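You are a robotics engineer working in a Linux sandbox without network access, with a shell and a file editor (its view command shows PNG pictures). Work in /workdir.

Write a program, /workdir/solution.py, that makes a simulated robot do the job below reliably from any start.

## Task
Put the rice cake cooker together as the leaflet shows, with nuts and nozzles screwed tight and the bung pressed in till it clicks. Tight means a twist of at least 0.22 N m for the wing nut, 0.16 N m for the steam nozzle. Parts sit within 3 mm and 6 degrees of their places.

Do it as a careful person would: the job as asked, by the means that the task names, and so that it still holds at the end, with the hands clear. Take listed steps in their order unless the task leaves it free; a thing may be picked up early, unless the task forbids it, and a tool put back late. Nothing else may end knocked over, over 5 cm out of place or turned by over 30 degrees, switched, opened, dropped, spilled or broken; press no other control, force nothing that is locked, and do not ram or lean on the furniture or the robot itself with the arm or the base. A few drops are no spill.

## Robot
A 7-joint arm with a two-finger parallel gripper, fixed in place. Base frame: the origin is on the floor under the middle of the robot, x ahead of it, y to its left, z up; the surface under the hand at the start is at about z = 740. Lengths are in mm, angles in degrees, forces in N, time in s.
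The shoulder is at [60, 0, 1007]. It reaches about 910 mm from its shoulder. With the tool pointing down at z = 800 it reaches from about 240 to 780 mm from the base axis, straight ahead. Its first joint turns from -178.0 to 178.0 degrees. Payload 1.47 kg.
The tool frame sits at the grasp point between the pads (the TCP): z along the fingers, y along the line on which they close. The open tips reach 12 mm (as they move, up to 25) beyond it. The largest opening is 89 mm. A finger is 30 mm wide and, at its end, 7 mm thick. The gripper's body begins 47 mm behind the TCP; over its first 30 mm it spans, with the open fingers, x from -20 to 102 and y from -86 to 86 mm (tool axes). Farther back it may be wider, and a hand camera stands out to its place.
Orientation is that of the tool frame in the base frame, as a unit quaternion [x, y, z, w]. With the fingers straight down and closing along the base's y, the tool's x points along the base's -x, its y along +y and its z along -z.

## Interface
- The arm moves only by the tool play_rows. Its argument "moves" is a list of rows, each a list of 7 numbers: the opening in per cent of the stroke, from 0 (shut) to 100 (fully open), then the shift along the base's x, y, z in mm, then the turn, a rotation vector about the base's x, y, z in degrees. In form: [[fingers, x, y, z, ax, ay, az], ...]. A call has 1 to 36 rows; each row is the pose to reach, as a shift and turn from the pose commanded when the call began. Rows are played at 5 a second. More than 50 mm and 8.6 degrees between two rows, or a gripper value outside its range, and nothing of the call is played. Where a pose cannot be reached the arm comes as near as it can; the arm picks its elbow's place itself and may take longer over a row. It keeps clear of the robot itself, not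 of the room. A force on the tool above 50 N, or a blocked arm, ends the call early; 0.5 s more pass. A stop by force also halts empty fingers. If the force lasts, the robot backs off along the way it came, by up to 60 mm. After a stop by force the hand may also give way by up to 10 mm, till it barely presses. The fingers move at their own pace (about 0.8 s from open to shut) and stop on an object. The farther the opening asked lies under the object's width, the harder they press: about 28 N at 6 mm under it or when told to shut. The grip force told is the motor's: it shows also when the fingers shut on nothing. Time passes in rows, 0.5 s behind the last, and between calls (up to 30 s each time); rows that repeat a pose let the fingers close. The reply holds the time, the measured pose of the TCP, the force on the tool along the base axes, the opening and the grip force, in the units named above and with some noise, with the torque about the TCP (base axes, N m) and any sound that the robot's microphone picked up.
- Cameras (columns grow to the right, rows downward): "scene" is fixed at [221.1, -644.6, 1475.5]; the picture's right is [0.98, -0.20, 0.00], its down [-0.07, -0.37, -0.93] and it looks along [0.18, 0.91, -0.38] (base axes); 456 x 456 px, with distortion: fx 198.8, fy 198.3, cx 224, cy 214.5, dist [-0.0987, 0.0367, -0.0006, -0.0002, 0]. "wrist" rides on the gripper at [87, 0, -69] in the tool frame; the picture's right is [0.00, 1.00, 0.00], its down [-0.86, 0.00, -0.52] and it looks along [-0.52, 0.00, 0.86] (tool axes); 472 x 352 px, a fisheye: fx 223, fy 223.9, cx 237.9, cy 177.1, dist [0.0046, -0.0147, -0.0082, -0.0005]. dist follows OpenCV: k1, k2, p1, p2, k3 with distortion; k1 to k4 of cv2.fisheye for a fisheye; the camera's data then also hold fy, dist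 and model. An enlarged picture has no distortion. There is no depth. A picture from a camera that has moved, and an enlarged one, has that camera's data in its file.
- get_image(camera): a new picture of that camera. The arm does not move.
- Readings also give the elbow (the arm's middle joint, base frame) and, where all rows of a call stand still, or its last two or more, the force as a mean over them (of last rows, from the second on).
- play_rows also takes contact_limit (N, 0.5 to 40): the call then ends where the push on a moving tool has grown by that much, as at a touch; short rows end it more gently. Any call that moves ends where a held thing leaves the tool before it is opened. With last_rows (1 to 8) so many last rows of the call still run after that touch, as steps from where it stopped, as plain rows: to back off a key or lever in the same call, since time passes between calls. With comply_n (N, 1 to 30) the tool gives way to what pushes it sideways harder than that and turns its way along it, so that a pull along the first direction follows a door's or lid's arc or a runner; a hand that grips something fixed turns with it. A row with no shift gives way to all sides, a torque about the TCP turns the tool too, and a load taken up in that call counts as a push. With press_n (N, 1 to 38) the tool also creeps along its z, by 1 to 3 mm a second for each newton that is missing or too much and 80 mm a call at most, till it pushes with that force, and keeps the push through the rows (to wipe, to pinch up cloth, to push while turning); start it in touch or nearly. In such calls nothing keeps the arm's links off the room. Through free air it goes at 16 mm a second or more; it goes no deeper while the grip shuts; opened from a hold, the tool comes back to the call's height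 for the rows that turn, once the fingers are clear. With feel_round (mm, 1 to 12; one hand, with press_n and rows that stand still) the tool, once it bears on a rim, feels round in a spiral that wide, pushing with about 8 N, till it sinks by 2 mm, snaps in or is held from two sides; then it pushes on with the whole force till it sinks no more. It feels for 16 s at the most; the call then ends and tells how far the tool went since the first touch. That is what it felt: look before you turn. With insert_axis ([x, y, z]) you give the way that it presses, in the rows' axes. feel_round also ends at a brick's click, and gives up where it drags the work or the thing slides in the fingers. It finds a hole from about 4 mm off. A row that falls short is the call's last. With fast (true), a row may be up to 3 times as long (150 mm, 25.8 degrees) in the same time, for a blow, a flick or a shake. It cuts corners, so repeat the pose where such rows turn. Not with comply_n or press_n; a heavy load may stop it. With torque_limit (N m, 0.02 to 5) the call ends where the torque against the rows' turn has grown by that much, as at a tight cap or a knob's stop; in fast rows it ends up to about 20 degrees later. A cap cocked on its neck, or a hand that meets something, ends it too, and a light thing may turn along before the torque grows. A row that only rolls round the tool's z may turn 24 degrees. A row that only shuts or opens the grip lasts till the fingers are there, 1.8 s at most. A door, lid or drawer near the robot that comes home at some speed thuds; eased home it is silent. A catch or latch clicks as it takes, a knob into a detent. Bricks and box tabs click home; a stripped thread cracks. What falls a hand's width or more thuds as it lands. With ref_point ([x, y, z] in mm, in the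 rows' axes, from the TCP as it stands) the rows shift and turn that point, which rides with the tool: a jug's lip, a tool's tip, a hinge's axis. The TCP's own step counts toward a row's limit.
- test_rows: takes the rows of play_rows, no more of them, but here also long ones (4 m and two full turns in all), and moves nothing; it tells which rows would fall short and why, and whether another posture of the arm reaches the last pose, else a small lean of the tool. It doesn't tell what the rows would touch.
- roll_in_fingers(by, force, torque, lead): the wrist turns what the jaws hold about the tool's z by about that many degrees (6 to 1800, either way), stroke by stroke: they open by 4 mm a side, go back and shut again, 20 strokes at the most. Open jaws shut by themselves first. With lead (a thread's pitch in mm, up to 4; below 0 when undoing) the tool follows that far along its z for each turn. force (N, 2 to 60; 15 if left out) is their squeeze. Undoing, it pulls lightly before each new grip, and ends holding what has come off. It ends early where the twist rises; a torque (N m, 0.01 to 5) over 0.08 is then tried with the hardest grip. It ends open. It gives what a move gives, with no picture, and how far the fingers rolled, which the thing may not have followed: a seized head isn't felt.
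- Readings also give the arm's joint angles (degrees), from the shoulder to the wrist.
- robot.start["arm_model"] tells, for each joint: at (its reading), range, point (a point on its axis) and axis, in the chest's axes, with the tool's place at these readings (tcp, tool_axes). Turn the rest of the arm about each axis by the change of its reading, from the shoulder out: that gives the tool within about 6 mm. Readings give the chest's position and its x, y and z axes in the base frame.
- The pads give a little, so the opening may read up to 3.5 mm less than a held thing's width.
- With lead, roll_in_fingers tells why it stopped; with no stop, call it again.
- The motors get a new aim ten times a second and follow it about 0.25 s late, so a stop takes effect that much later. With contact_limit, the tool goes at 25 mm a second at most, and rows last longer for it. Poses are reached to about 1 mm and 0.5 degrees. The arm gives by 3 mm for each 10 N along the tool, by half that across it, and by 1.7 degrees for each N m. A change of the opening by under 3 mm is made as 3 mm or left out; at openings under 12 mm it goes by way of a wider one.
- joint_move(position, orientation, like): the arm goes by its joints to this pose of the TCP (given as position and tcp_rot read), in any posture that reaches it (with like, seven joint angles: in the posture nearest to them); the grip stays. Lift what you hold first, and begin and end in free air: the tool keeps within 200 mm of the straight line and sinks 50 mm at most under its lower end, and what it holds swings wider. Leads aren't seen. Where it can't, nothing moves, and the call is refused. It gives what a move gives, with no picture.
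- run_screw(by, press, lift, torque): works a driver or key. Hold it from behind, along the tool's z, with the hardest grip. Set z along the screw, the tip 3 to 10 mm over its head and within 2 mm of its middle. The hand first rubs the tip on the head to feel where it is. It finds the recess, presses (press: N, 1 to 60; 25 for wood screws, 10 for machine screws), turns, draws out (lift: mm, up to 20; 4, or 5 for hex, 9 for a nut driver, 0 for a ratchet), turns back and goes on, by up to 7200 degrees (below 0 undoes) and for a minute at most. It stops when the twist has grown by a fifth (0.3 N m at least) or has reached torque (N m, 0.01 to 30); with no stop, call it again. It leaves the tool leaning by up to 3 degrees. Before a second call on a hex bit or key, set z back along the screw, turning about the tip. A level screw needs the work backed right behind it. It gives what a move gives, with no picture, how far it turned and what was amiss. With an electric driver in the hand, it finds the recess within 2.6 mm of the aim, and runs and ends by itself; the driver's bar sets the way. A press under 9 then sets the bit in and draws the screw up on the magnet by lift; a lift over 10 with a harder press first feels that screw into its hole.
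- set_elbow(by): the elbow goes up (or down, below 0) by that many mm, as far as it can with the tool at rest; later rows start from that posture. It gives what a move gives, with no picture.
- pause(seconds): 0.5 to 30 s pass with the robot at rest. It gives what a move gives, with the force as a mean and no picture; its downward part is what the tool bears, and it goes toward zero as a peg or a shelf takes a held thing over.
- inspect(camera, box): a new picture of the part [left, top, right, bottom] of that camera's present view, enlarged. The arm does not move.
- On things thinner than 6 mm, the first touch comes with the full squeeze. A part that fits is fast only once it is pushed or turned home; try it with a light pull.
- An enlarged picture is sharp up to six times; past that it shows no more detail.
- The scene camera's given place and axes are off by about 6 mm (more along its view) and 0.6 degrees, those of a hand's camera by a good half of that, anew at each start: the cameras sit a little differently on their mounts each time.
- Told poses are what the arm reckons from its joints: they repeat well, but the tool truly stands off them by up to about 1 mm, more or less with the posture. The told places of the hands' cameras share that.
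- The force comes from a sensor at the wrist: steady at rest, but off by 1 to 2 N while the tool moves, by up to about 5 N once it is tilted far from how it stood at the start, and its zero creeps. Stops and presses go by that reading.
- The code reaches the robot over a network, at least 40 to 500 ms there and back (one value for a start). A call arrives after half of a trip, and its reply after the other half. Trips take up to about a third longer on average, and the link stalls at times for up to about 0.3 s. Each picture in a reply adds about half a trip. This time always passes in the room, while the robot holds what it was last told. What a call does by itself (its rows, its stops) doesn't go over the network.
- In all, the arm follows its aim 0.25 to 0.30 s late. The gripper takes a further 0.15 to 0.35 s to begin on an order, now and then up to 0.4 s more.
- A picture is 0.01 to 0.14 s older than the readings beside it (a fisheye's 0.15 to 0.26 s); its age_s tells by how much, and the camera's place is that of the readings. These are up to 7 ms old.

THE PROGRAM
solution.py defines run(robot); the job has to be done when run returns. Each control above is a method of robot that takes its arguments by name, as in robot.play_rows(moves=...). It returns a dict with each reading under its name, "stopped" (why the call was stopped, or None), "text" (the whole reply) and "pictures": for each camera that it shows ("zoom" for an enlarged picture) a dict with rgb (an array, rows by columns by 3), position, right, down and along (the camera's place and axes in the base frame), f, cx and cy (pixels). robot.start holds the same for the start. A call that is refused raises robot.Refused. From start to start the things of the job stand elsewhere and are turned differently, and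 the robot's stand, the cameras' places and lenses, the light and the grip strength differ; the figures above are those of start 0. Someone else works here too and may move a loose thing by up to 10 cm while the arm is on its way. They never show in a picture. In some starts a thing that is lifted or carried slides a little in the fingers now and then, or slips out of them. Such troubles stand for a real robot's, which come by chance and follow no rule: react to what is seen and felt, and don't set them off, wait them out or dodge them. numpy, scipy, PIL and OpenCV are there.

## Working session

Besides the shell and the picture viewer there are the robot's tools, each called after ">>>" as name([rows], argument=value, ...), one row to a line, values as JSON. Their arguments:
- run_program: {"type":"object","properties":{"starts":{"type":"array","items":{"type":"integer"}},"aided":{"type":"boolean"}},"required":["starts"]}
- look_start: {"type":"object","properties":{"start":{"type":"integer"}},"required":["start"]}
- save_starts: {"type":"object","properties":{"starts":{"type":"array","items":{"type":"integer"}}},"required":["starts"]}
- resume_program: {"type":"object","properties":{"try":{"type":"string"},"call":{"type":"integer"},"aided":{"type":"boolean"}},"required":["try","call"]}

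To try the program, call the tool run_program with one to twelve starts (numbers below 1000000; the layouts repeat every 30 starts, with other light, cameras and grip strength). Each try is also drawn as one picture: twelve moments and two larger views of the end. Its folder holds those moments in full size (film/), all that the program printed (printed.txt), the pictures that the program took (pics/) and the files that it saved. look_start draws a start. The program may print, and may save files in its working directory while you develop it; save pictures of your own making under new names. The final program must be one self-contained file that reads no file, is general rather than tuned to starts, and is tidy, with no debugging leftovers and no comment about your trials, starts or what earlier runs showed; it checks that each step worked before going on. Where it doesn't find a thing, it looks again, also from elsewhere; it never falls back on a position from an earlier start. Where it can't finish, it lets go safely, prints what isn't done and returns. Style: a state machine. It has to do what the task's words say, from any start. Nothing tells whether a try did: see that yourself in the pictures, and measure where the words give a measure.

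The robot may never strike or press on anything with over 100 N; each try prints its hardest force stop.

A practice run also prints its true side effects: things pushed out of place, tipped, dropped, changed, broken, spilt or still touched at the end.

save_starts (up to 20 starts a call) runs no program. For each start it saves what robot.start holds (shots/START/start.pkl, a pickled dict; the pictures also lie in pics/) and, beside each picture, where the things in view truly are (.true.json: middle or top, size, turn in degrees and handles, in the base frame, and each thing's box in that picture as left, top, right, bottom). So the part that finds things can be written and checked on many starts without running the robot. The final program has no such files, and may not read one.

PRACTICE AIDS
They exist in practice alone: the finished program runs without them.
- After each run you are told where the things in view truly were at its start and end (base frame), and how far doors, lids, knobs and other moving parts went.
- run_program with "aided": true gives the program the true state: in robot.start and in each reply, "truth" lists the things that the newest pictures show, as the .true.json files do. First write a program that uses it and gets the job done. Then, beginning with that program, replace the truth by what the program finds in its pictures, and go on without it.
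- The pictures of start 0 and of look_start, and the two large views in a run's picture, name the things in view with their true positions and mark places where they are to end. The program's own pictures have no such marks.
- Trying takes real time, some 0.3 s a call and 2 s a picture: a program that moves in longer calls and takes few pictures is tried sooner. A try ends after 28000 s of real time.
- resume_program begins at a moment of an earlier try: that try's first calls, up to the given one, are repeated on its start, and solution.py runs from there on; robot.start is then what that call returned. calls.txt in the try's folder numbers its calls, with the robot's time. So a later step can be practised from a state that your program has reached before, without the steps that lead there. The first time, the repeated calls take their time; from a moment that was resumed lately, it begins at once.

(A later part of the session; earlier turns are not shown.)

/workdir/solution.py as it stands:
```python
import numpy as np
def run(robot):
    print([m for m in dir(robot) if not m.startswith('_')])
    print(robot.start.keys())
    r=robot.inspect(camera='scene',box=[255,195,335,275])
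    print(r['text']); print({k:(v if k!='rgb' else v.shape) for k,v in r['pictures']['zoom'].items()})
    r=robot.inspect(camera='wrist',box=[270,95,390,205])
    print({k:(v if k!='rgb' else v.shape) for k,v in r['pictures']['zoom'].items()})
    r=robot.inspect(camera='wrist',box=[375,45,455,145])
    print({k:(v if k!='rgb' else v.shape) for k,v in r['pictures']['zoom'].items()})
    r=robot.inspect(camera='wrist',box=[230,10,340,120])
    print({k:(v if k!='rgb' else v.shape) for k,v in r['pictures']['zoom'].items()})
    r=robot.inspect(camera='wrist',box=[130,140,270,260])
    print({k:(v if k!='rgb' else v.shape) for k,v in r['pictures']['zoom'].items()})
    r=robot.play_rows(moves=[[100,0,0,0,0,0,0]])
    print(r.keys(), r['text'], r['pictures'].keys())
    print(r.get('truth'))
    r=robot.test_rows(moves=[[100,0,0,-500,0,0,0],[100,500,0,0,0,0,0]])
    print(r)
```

>>> run_program(starts=[0], aided=true)

```text
start 0: the program ran to its end; ended at 4 s after 7 calls; force stops 0; side effects: none; picture: runs/002_start0/film.png
truly, at the start (base frame, mm): cooker drum middle [530.0, 440.0, 800.0], turned -41.0 degrees; splash plate middle [775.0, 261.0, 786.0], turned 54.0 degrees; sealing ring middle [655.0, 77.0, 744.0], turned 140.0 degrees; cooker lid middle [397.0, 722.0, 755.0], turned -58.0 degrees; bamboo tube middle [135.0, 515.0, 795.0], turned -98.0 degrees; bamboo tube middle [260.0, 526.0, 795.0], turned -170.0 degrees; bamboo tube middle [98.0, 600.0, 795.0], turned -29.0 degrees; wing nut middle [292.0, 427.0, 748.0], turned -16.0 degrees; wing nut middle [570.0, 175.0, 748.0], turned 125.0 degrees; steam nozzle middle [453.0, 283.0, 751.0], turned -125.0 degrees; steam nozzle middle [390.0, 335.0, 751.0], turned 158.0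 degrees; steam nozzle middle [339.0, 382.0, 751.0], turned -58.0 degrees; filler bung middle [605.0, 265.0, 755.0], turned 169.0 degrees
truly, at the end (base frame, mm): cooker drum middle [530.0, 440.0, 800.0], turned -41.0 degrees; splash plate middle [775.0, 261.0, 786.0], turned 54.0 degrees; sealing ring middle [655.0, 77.0, 744.0], turned 140.0 degrees; cooker lid middle [397.0, 722.0, 755.0], turned -58.0 degrees; bamboo tube middle [135.0, 515.0, 795.0], turned -98.0 degrees; bamboo tube middle [260.0, 526.0, 795.0], turned -170.0 degrees; bamboo tube middle [98.0, 600.0, 795.0], turned -29.0 degrees; wing nut middle [292.0, 427.0, 748.0], turned -16.0 degrees; wing nut middle [570.0, 175.0, 748.0], turned 125.0 degrees; steam nozzle middle [453.0, 283.0, 751.0], turned -125.0 degrees; steam nozzle middle [390.0, 335.0, 751.0], turned 158.0 degrees; steam nozzle middle [339.0, 382.0, 751.0], turned -58.0 degrees; filler bung middle [605.0, 265.0, 755.0], turned 169.0 degrees
t_top_z': [732.0, 771.0]}, {'name': 'steam nozzle', 'centre': [339.0, 382.0, 751.0], 'size': [26.0, 26.0, 40.0], 'yaw': -58.0, 'tilt': 102, 'foot_top_z': [734.0, 768.0]}, {'name': 'filler bung', 'centre': [605.0, 265.0, 755.0], 'size': [26.0, 26.0, 30.0], 'yaw': 169.0, 'tilt': 0, 'foot_top_z': [740.0, 770.0]}]
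{'stopped': None, 'text': 'would fall short: row 2 (row 2: the arm is stretched; short by 319.0 mm and 0.0 degrees; no clear posture reaches the last pose from here)', 'would fall short': 'row 2 (row 2: the arm is stretched; short by 319.0 mm and 0.0 degrees; no clear posture reaches the last pose from here)', 'truth': [{'name': 'cooker drum', 'centre': [530.0, 440.0, 800.0], 'size': [246.0, 220.0, 119.0], 'yaw': -41.0, 'tilt': 0, 'foot_top_z': [740.0, 859.0]}, {'name': 'splash plate', 'centre': [775.0, 261.0, 786.0], 'size': [130.0, 130.0, 93.0], 'yaw': 54.0, 'tilt': 0, 'foot_top_z': [740.0, 833.0]}, {'name': 'sealing ring', 'centre': [655.0, 77.0, 744.0], 'size': [170.0, 170.0, 8.0], 'yaw': 140.0, 'tilt': 0, 'foot_top_z': [740.0, 748.0]}, {'name': 'cooker lid', 'centre': [397.0, 722.0, 755.0], 'size': [172.0, 224.0, 30.0], 'yaw': -58.0, 'tilt': 0, 'foot_top_z': [740.0, 770.0]}, {'name': 'bamboo tube', 'centre': [135.0, 515.0, 795.0], 'size': [31.0, 29.0, 110.0], 'yaw': -98.0, 'tilt': 0, 'foot_top_z': [740.0, 850.0]}, {'name': 'bamboo tube', 'centre': [260.0, 526.0, 795.0], 'size': [31.0, 29.0, 110.0], 'yaw': -170.0, 'tilt': 0, 'foot_top_z': [740.0, 850.0]}, {'name': 'bamboo tube', 'centre': [98.0, 600.0, 795.0], 'size': [31.0, 29.0, 110.0], 'yaw': -29.0, 'tilt': 0, 'foot_top_z': [740.0, 850.0]}, {'name': 'wing nut', 'centre': [292.0, 427.0, 748.0], 'size': [40.0, 17.0, 23.0], 'yaw': -16.0, 'tilt': 90, 'foot_top_z': [740.0, 757.0]}, {'name': 'wing nut', 'centre': [570.0, 175.0, 748.0], 'size': [40.0, 17.0, 23.0], 'yaw': 125.0, 'tilt': 90, 'foot_top_z': [740.0, 757.0]}, {'name': 'steam nozzle', 'centre': [453.0, 283.0, 751.0], 'size': [26.0, 26.0, 40.0], 'yaw': -125.0, 'tilt': 102, 'foot_top_z': [734.0, 768.0]}, {'name': 'steam nozzle', 'centre': [390.0, 335.0, 751.0], 'size':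 [26.0, 26.0, 40.0], 'yaw': 158.0, 'tilt': 101, 'foot_top_z': [732.0, 771.0]}, {'name': 'steam nozzle', 'centre': [339.0, 382.0, 751.0], 'size': [26.0, 26.0, 40.0], 'yaw': -58.0, 'tilt': 102, 'foot_top_z': [734.0, 768.0]}, {'name': 'filler bung', 'centre': [605.0, 265.0, 755.0], 'size': [26.0, 26.0, 30.0], 'yaw': 169.0, 'tilt': 0, 'foot_top_z': [740.0, 770.0]}], 'pictures': {}}
```

```bash
cd /workdir; ls -R runs/002_start0; cut -c1-1500 runs/002_start0/printed.txt | head -60; cat runs/002_start0/calls.txt
```

```text
runs/002_start0:
calls.txt
film
film.png
pics
printed.txt
solution.py

runs/002_start0/film:
00_0s.png
01_0s.png
02_0s.png
03_0s.png
04_0s.png
05_0s.png
06_4s.png
07_4s.png
08_4s.png
09_4s.png
10_4s.png
11_4s.png

runs/002_start0/pics:
000_scene.json
000_scene.png
000_wrist.json
000_wrist.png
001_zoom.json
001_zoom.png
002_zoom.json
002_zoom.png
003_zoom.json
003_zoom.png
004_zoom.json
004_zoom.png
005_zoom.json
005_zoom.png
['Refused', 'start']
dict_keys(['stopped', 'text', 'time', 'position', 'tcp_rot', 'contact_force', 'moment', 'gripper_width', 'grip_force', 'joint angles', 'elbow', 'chest position', 'chest axes', 'truth', 'pictures', 'arm_model'])
5.42 times; it has an f, cx and cy of its own
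{'position': array([ 221.1, -644.6, 1475.5]), 'right': array([ 0.9801, -0.1984,  0.    ]), 'down': array([-0.0747, -0.3691, -0.9264]), 'along': array([ 0.1838,  0.908 , -0.3766]), 'f': 1077.1, 'cx': -168.6, 'cy': 111.7, 'age_s': 0.025, 'rgb': (456, 456, 3)}
{'position': array([ 356.1,  271.8, 1187.4]), 'right': array([-9.e-04,  1.e+00,  2.e-04]), 'down': array([8.557e-01, 8.000e-04, 5.175e-01]), 'along': array([ 5.175e-01,  6.000e-04, -8.557e-01]), 'f': 654.0, 'cx': -95.5, 'cy': 339.2, 'age_s': 0.215, 'rgb': (472, 472, 3)}
{'position': array([ 356.1,  271.9, 1187.3]), 'right': array([-9.e-04,  1.e+00,  1.e-04]), 'down': array([8.557e-01, 7.000e-04, 5.174e-01]), 'along': array([ 5.174e-01,  6.000e-04, -8.557e-01]), 'f': 238.6, 'cx': -39.8, 'cy': 511.5, 'age_s': 0.215, 'rgb': (472, 472, 3)}
{'position': array([ 356.1,  271.9, 1187.3]), 'right': array([-8.e-04,  1.e+00,  1.e-04]), 'down': array([8.557e-01, 7.000e-04, 5.174e-01]), 'along': array([ 5.174e-01,  5.000e-04, -8.557e-01]), 'f': 606.4, 'cx': 55.7, 'cy': 630.0, 'age_s': 0.242, 'rgb': (472, 472, 3)}
{'position': array([ 356.1,  271.9, 1187.4]), 'right': array([-9.e-04,  1.e+00,  2.e-04]), 'down': array([8.557e-01, 7.000e-04, 5.174e-01]), 'along': array([ 5.174e-01,  6.000e-04, -8.557e-01]), 'f': 668.0, 'cx': 370.4, 'cy': 154.8, 'age_s': 0.242, 'rgb': (472, 472, 3)}
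dict_keys(['stopped', 'text', 'time', 'position', 'tcp_rot', 'contact_force', 'mean force', 'moment', 'gripper_width', 'grip_force', 'joint angles', 'elbow', "joints allow a turn about the tool's z of", 'chest position', 'chest axes', 'truth', 'pictures']) time: 3.5
position: [442.8, 272.1, 1118.3]
tcp_rot: [-0.001, 1.0, 0.0, 0.0]
contact_force: [0.0, -0.2, 0.1]
mean force: [0.05, -0.07, 0.03]
moment: [0.02, 0.0, 0.0]
gripper_width: 88.8
grip_force: 0.1
joint angles: [34.5, -0.8, 0.9, 93.0, 0.0, 87.8, -144.7]
elbow: [98.9, 27.9, 1300.9]
joints allow a turn about the tool's z of: [320.0, -30.0]
chest position: [0.1, 0.0, 1006.9]
chest axes: [[1.0, 0.0, 0.0], [0.0, 1.0, 0.0], [0.0, 0.0, 1.0]] dict_keys([])
[{'name': 'cooker drum', 'centre': [530.0, 440.0, 800.0], 'size': [246.0, 220.0, 119.0], 'yaw': -41.0, 'tilt': 0, 'foot_top_z': [740.0, 859.0]}, {'name': 'splash plate', 'centre': [775.0, 261.0, 786.0], 'size': [130.0, 130.0, 93.0], 'yaw': 54.0, 'tilt': 0, 'foot_top_z': [740.0, 833.0]}, {'name': 'sealing ring', 'centre': [655.0, 77.0, 744.0], 'size': [170.0, 170.0, 8.0], 'yaw': 140.0, 'tilt': 0, 'foot_top_z': [740.0, 748.0]}, {'name': 'cooker lid', 'centre': [397.0, 722.0, 755.0], 'size': [172.0, 224.0, 30.0], 'yaw': -58.0, 'tilt': 0, 'foot_top_z': [740.0, 770.0]}, {'name': 'bamboo tube', 'centre': [135.0, 515.0, 795.0], 'size': [31.0, 29.0, 110.0], 'yaw': -98.0, 'tilt': 0, 'foot_top_z': [740.0, 850.0]}, {'name': 'bamboo tube', 'centre': [260.0, 526.0, 795.0], 'size': [31.0, 29.0, 110.0], 'yaw': -170.0, 'tilt': 0, 'foot_top_z': [740.0, 850.0]}, {'name': 'bamboo tube', 'centre': [98.0, 600.0, 795.0], 'size': [31.0, 29.0, 110.0], 'yaw': -29.0, 'tilt': 0, 'foot_top_z': [740.0, 850.0]}, {'name': 'wing nut', 'centre': [292.0, 427.0, 748.0], 'size': [40.0, 17.0, 23.0], 'yaw':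 -16.0, 'tilt': 90, 'foot_top_z': [740.0, 757.0]}, {'name': 'wing nut', 'centre': [570.0, 175.0, 748.0], 'size': [40.0, 17.0, 23.0], 'yaw': 125.0, 'tilt': 90, 'foot_top_z': [740.0, 757.0]}, {'name': 'steam nozzle', 'centre': [453.0, 283.0, 751.0], 'size': [26.0, 26.0, 40.0], 'yaw': -125.0, 'tilt': 102, 'foot_top_z': [734.0, 768.0]}, {'name': 'steam nozzle', 'centre': [390.0, 335.0, 751.0], 'size': [26.0, 26.0, 
{'stopped': None, 'text': 'would fall short: row 2 (row 2: the arm is stretched; short by 319.0 mm and 0.0 degrees; no clear posture reaches the last pose from here)', 'would fall short': 'row 2 (row 2: the arm is stretched; short by 319.0 mm and 0.0 degrees; no clear posture reaches the last pose from here)', 'truth': [{'name': 'cooker drum', 'centre': [530.0, 440.0, 800.0], 'size': [246.0, 220.0, 119.0], 'yaw': -41.0, 'tilt': 0, 'foot_top_z': [740.0, 859.0]}, {'name': 'splash plate', 'centre': [775.0, 261.0, 786.0], 'size': [130.0, 130.0, 93.0], 'yaw': 54.0, 'tilt': 0, 'foot_top_z': [740.0, 833.0]}, {'name': 'sealing ring', 'centre': [655.0, 77.0, 744.0], 'size': [170.0, 170.0, 8.0], 'yaw': 140.0, 'tilt': 0, 'foot_top_z': [740.0, 748.0]}, {'name': 'cooker lid', 'centre': [397.0, 722.0, 755.0], 'size': [172.0, 224.0, 30.0], 'yaw': -58.0, 'tilt': 0, 'foot_top_z': [740.0, 770.0]}, {'name': 'bamboo tube', 'centre': [135.0, 515.0, 795.0], 'size': [31.0, 29.0, 110.0], 'yaw': -98.0, 'tilt': 0, 'foot_top_z': [740.0, 850.0]}, {'name': 'bamboo tube', 'centre': [260.0, 526.0, 795.0], 'size': [31.0, 29.0, 110.0], 'yaw': -170.0, 'tilt': 0, 'foot_top_z': [740.0, 850.0]}, {'name': 'bamboo tube', 'centre': [98.0, 600.0, 795.0], 'size': [31.0, 29.0, 110.0], 'yaw': -29.0, 'tilt': 0, 'foot_top_z': [740.0, 850.0]}, {'name': 'wing nut', 'centre': [292.0, 427.0, 748.0], 'size': [40.0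, 17.0, 23.0], 'yaw': -16.0, 'tilt': 90, 'foot_top_z': [740.0, 757.0]}, {'name': 'wing nut', 'centre': [570.0, 175
1 0.2 s inspect
2 0.7 s inspect
3 1.2 s inspect
4 1.8 s inspect
5 2.2 s inspect
6 3.5 s play_rows
7 3.8 s test_rows
```

View /workdir/runs/002_start0/pics/001_zoom.png

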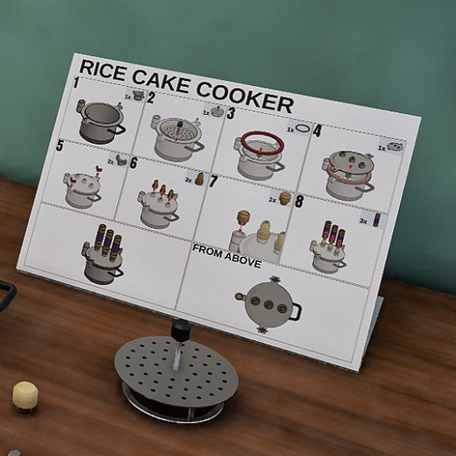

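```bash
cd /workdir; cat > tmp/mm.py <<'E'
import sys,cv2,numpy as np
# usage: mm.py out cols scale files...
out,cols,sc=sys.argv[1],int(sys.argv[2]),float(sys.argv[3])
ims=[]
for f in sys.argv[4:]:
    im=cv2.imread(f)
    im=cv2.resize(im,None,fx=sc,fy=sc,interpolation=cv2.INTER_CUBIC if sc>1 else cv2.INTER_AREA)
    cv2.putText(im,'/'.join(f.split('/')[-3:]).replace('pics/','').replace('.png','')[-30:],(3,14),0,0.45,(0,255,255),1)
    ims.append(im)
H=max(i.shape[0] for i in ims);W=max(i.shape[1] for i in ims)
ims=[np.pad(i,((0,H-i.shape[0]),(0,W-i.shape[1]),(0,0))) for i in ims]
while len(ims)%cols: ims.append(np.zeros_like(ims[0]))
cv2.imwrite(out,np.vstack([np.hstack(ims[r:r+cols]) for r in range(0,len(ims),cols)]))
E
python3 tmp/mm.py tmp/a.png 2 1.5 runs/002_start0/pics/00[2-5]_zoom.png
```

```text
(no output)
```

View /workdir/tmp/a.png

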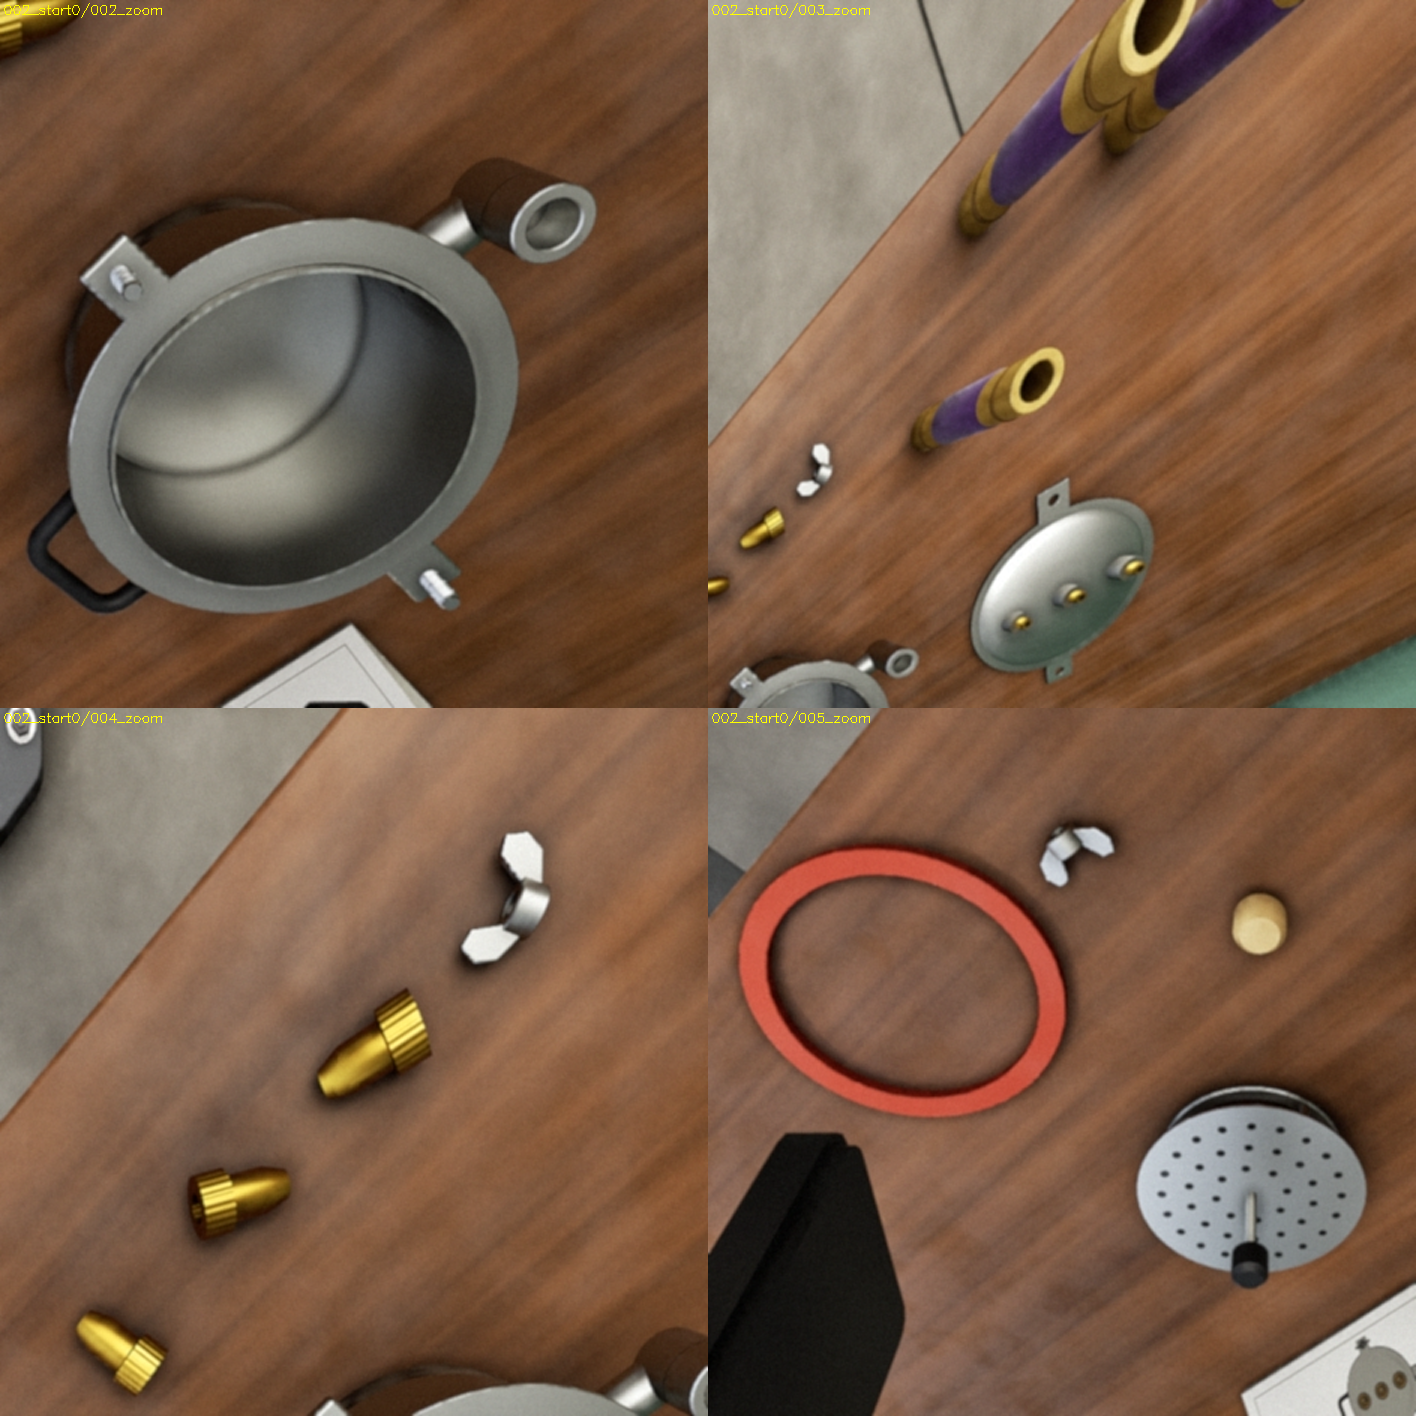

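View /workdir/runs/002_start0/film.png

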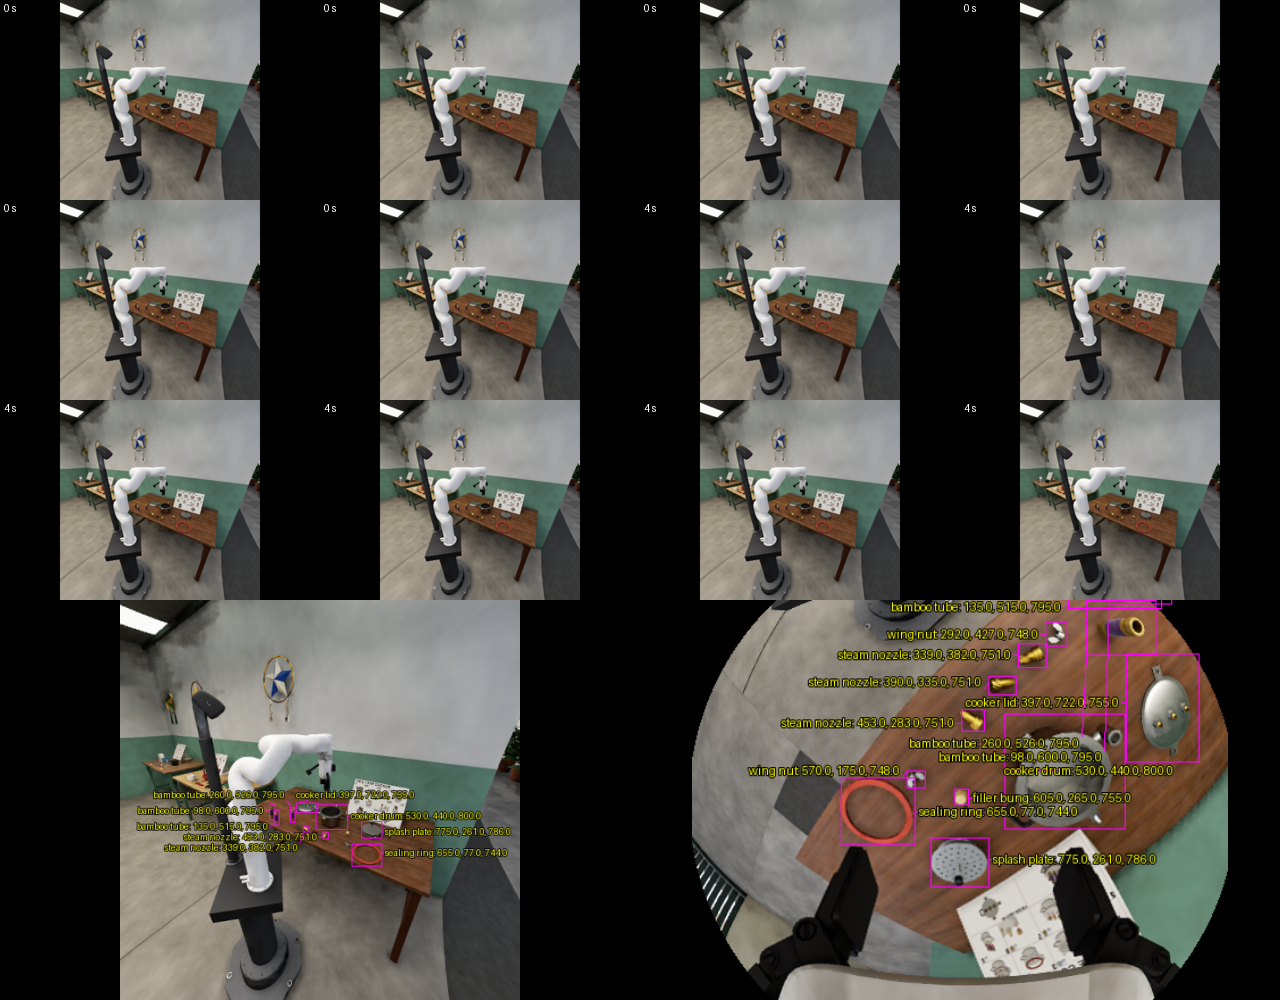

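```bash
cd /workdir; mkdir -p dev; cat > dev/base0.py <<'E'
import numpy as np, cv2, pickle
from scipy.spatial.transform import Rotation as Rot
def unit(v):
    v=np.asarray(v,float); return v/np.linalg.norm(v)
def rv(axis,deg): return Rot.from_rotvec(unit(axis)*np.radians(deg)).as_matrix()
DOWN=np.diag([-1.,1,-1])
def down(yaw,pitch=0):
    return rv([0,0,1],yaw)@DOWN@rv([0,1,0],pitch)
CAMP=np.array([87.,0,-69])
class Arm:
    def __init__(s,robot):
        s.r=robot; s.take(robot.start); s.g=100 if s.w>85 else 0
    def take(s,r):
        if 'position' in r:
            s.p=np.array(r['position'],float); s.R=Rot.from_quat(r['tcp_rot']).as_matrix(); s.w=r['gripper_width']; s.q=r['joint angles']; s.last=r
        if r.get('truth'): s.truth=r['truth']
        return r
    def rows(s,p,R,g,step=45,astep=8):
        d=np.asarray(p,float)-s.p; w=np.degrees(Rot.from_matrix(R@s.R.T).as_rotvec())
        n=max(1,int(np.ceil(max(np.linalg.norm(d)/step,np.linalg.norm(w)/astep))))
        return [[g,*(d*k/n),*(w*k/n)] for k in range(1,n+1)]
    def play(s,rows,**kw):
        r=s.take(s.r.play_rows(moves=[[float(x) for x in row] for row in rows],**kw))
        if r['stopped']: print('   stopped:',r['stopped'])
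        return r
    def go(s,p=None,R=None,g=None,step=45,astep=8,**kw):
        p=s.p if p is None else np.asarray(p,float); R=s.R if R is None else R
        if g is not None: s.g=g
        while True:
            rows=s.rows(p,R,s.g,step,astep)
            r=s.play(rows[:36],**kw)
            if len(rows)<=36 or r['stopped']: return r
    def grip(s,g):
        s.g=g; return s.play([[g,0,0,0,0,0,0]]*2)
    def show(s,tag=''):
        r=s.last
        print(tag,'t',r['time'],'p',r['position'],'w',r['gripper_width'],r['grip_force'],'F',r['contact_force'],r.get('mean force'),'M',r['moment'],'q',r['joint angles'],{k:v for k,v in r.items() if k not in('text','time','position','tcp_rot','gripper_width','grip_force','contact_force','mean force','moment','joint angles','truth','pictures','elbow','chest position','chest axes','stopped','arm_model',"joints allow a turn about the tool's z of")})
    def things(s,name): return [t for t in s.truth if t['name']==name]
    def zoom(s,z,c=(238,177)):
        h=236/z
        return s.take(s.r.inspect(camera='wrist',box=[int(c[0]-h),int(c[1]-h),int(c[0]+h),int(c[1]+h)]))
    def pic(s): return s.take(s.r.get_image(camera='wrist'))
    def view(s,target,dist,yaw,pitch=-31.2):
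        R=down(yaw,-pitch)
        al=R@np.array([-.5174,0,.8558])
        p=np.asarray(target,float)-al*dist-R@CAMP
        return s.go(p,R)
E
cat > dev/e1.py <<'E'
def run(robot):
    a=Arm(robot)
    T={t['name']:t for t in a.truth}
    a.view([740,490,860],330,45,25); a.show(); a.pic()
    for c in [(170,140),(238,140),(306,140),(170,200),(238,200),(306,200),(140,170),(330,170)]: a.zoom(5,c)
    a.view([530,440,840],260,40); a.show(); a.pic(); a.zoom(2)
    a.view([530,440,820],300,40,10); a.show(); a.pic(); a.zoom(2)
    a.view([397,722,760],300,60,0); a.show(); a.pic(); a.zoom(2.5); a.zoom(6)
    a.view([292,427,748],190,50,0); a.show(); a.pic(); a.zoom(6)
    a.view([339,382,748],190,50,0); a.show(); a.pic(); a.zoom(6)
    a.view([605,265,755],200,10,20); a.show(); a.pic(); a.zoom(6)
    a.view([775,261,786],260,10,25); a.show(); a.pic(); a.zoom(3)
E
cat dev/base0.py dev/e1.py > solution.py; python3 -c "
exec(open('dev/base0.py').read())
for p in (31.2,-31.2): print(down(0,p)@np.array([-.5174,0,.8558]), down(0,p)[:,2])"
```

```text
[-7.62046414e-04  0.00000000e+00 -1.00004791e+00] [-0.51802701  0.         -0.85536426]
[ 0.88589298  0.         -0.46399356] [ 0.51802701  0.         -0.85536426]
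```

>>> run_program(starts=[0], aided=true)

```text
start 0: the program ran to its end; ended at 33 s after 32 calls; force stops 0; side effects: none; picture: runs/003_start0/film.png
truly, at the start (base frame, mm): cooker drum middle [530.0, 440.0, 800.0], turned -41.0 degrees; splash plate middle [775.0, 261.0, 786.0], turned 54.0 degrees; sealing ring middle [655.0, 77.0, 744.0], turned 140.0 degrees; cooker lid middle [397.0, 722.0, 755.0], turned -58.0 degrees; bamboo tube middle [135.0, 515.0, 795.0], turned -98.0 degrees; bamboo tube middle [260.0, 526.0, 795.0], turned -170.0 degrees; bamboo tube middle [98.0, 600.0, 795.0], turned -29.0 degrees; wing nut middle [292.0, 427.0, 748.0], turned -16.0 degrees; wing nut middle [570.0, 175.0, 748.0], turned 125.0 degrees; steam nozzle middle [453.0, 283.0, 751.0], turned -125.0 degrees; steam nozzle middle [390.0, 335.0, 751.0], turned 158.0 degrees; steam nozzle middle [339.0, 382.0, 751.0], turned -58.0 degrees; filler bung middle [605.0, 265.0, 755.0], turned 169.0 degrees
truly, at the end (base frame, mm): cooker drum middle [540.0, 441.0, 800.0], turned -33.0 degrees; splash plate middle [775.0, 261.0, 786.0], turned 54.0 degrees; sealing ring middle [655.0, 77.0, 744.0], turned 140.0 degrees; bamboo tube middle [260.0, 526.0, 795.0], turned -170.0 degrees; wing nut middle [570.0, 175.0, 748.0], turned 125.0 degrees; steam nozzle middle [453.0, 283.0, 751.0], turned -125.0 degrees; steam nozzle middle [339.0, 382.0, 751.0], turned -58.0 degrees; filler bung middle [605.0, 265.0, 755.0], turned 169.0 degrees; cooker leaflet middle [915.0, 468.0, 873.0], turned -44.0 degrees
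 t 3.0 p [621.7, 374.1, 1018.3] w 88.8 0.1 F [-0.4, -0.1, -0.4] None M [0.02, -0.08, 0.0] q [-10.3, 32.5, 55.6, 87.9, -29.5, 49.5, -175.3] {}
 t 10.1 p [595.0, 411.4, 1008.7] w 88.8 0.0 F [0.1, -0.2, 0.2] None M [0.03, 0.01, 0.0] q [26.8, 60.4, 51.9, 24.5, -43.9, 102.9, -176.1] {'out of reach, approached as far as the arm can': 'row 4 (row 4: joint 7 at its end (1 is at the shoulder); short by 6.0 mm and 3.0 degrees)'}
 t 13.9 p [454.2, 377.7, 991.3] w 88.8 0.1 F [0.1, 0.2, 0.1] None M [-0.04, 0.01, 0.0] q [-26.8, 31.2, 84.9, 105.8, -37.5, 65.2, -150.8] {}
 t 18.3 p [371.8, 627.5, 954.2] w 88.8 0.1 F [0.1, 0.0, 0.0] None M [-0.01, 0.02, 0.0] q [55.3, 67.0, 51.0, 20.7, -46.7, 97.9, -166.2] {'out of reach, approached as far as the arm can': 'row 7 (row 7: the arm is stretched; short by 37.0 mm and 3.0 degrees)'}
 t 23.1 p [285.6, 419.3, 840.9] w 88.8 0.1 F [0.0, 0.0, 0.1] None M [0.01, 0.0, 0.0] q [-7.3, 36.8, 75.2, 122.5, -44.7, 56.1, -136.9] {}
 t 25.4 p [330.7, 373.5, 841.6] w 88.8 0.1 F [-0.5, 0.0, 0.1] None M [0.01, -0.06, -0.02] q [-19.3, 36.2, 78.5, 125.7, -44.4, 55.3, -144.3] {}
 t 29.4 p [554.6, 256.2, 845.5] w 88.8 0.0 F [-0.2, 0.0, 0.2] None M [-0.02, -0.02, 0.01] q [-28.1, 30.9, 59.6, 120.7, -60.0, 36.1, -118.6] {}
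 t 32.1 p [669.8, 241.3, 904.9] w 88.8 0.1 F [-0.5, 0.0, 0.4] None M [-0.03, -0.05, 0.01] q [-23.6, 39.1, 56.4, 99.8, -57.5, 43.1, -131.8] {}
```

```bash
cd /workdir; ls runs/003_start0/pics/*.png | tr '\n' ' '; python3 tmp/mm.py tmp/a.png 4 1 $(ls runs/003_start0/pics/*.png | sed -n 3,14p);  python3 tmp/mm.py tmp/b.png 4 1 $(ls runs/003_start0/pics/*.png | sed -n 15,40p)
```

```text
runs/003_start0/pics/000_scene.png runs/003_start0/pics/000_wrist.png runs/003_start0/pics/002_wrist.png runs/003_start0/pics/003_zoom.png runs/003_start0/pics/004_zoom.png runs/003_start0/pics/005_zoom.png runs/003_start0/pics/006_zoom.png runs/003_start0/pics/008_zoom.png runs/003_start0/pics/009_zoom.png runs/003_start0/pics/010_zoom.png runs/003_start0/pics/011_zoom.png runs/003_start0/pics/013_wrist.png runs/003_start0/pics/015_zoom.png runs/003_start0/pics/017_wrist.png runs/003_start0/pics/018_zoom.png runs/003_start0/pics/021_wrist.png runs/003_start0/pics/022_zoom.png runs/003_start0/pics/023_zoom.png runs/003_start0/pics/025_wrist.png runs/003_start0/pics/027_zoom.png runs/003_start0/pics/029_wrist.png runs/003_start0/pics/030_zoom.png runs/003_start0/pics/033_wrist.png runs/003_start0/pics/034_zoom.png runs/003_start0/pics/036_wrist.png runs/003_start0/pics/037_zoom.png 
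```

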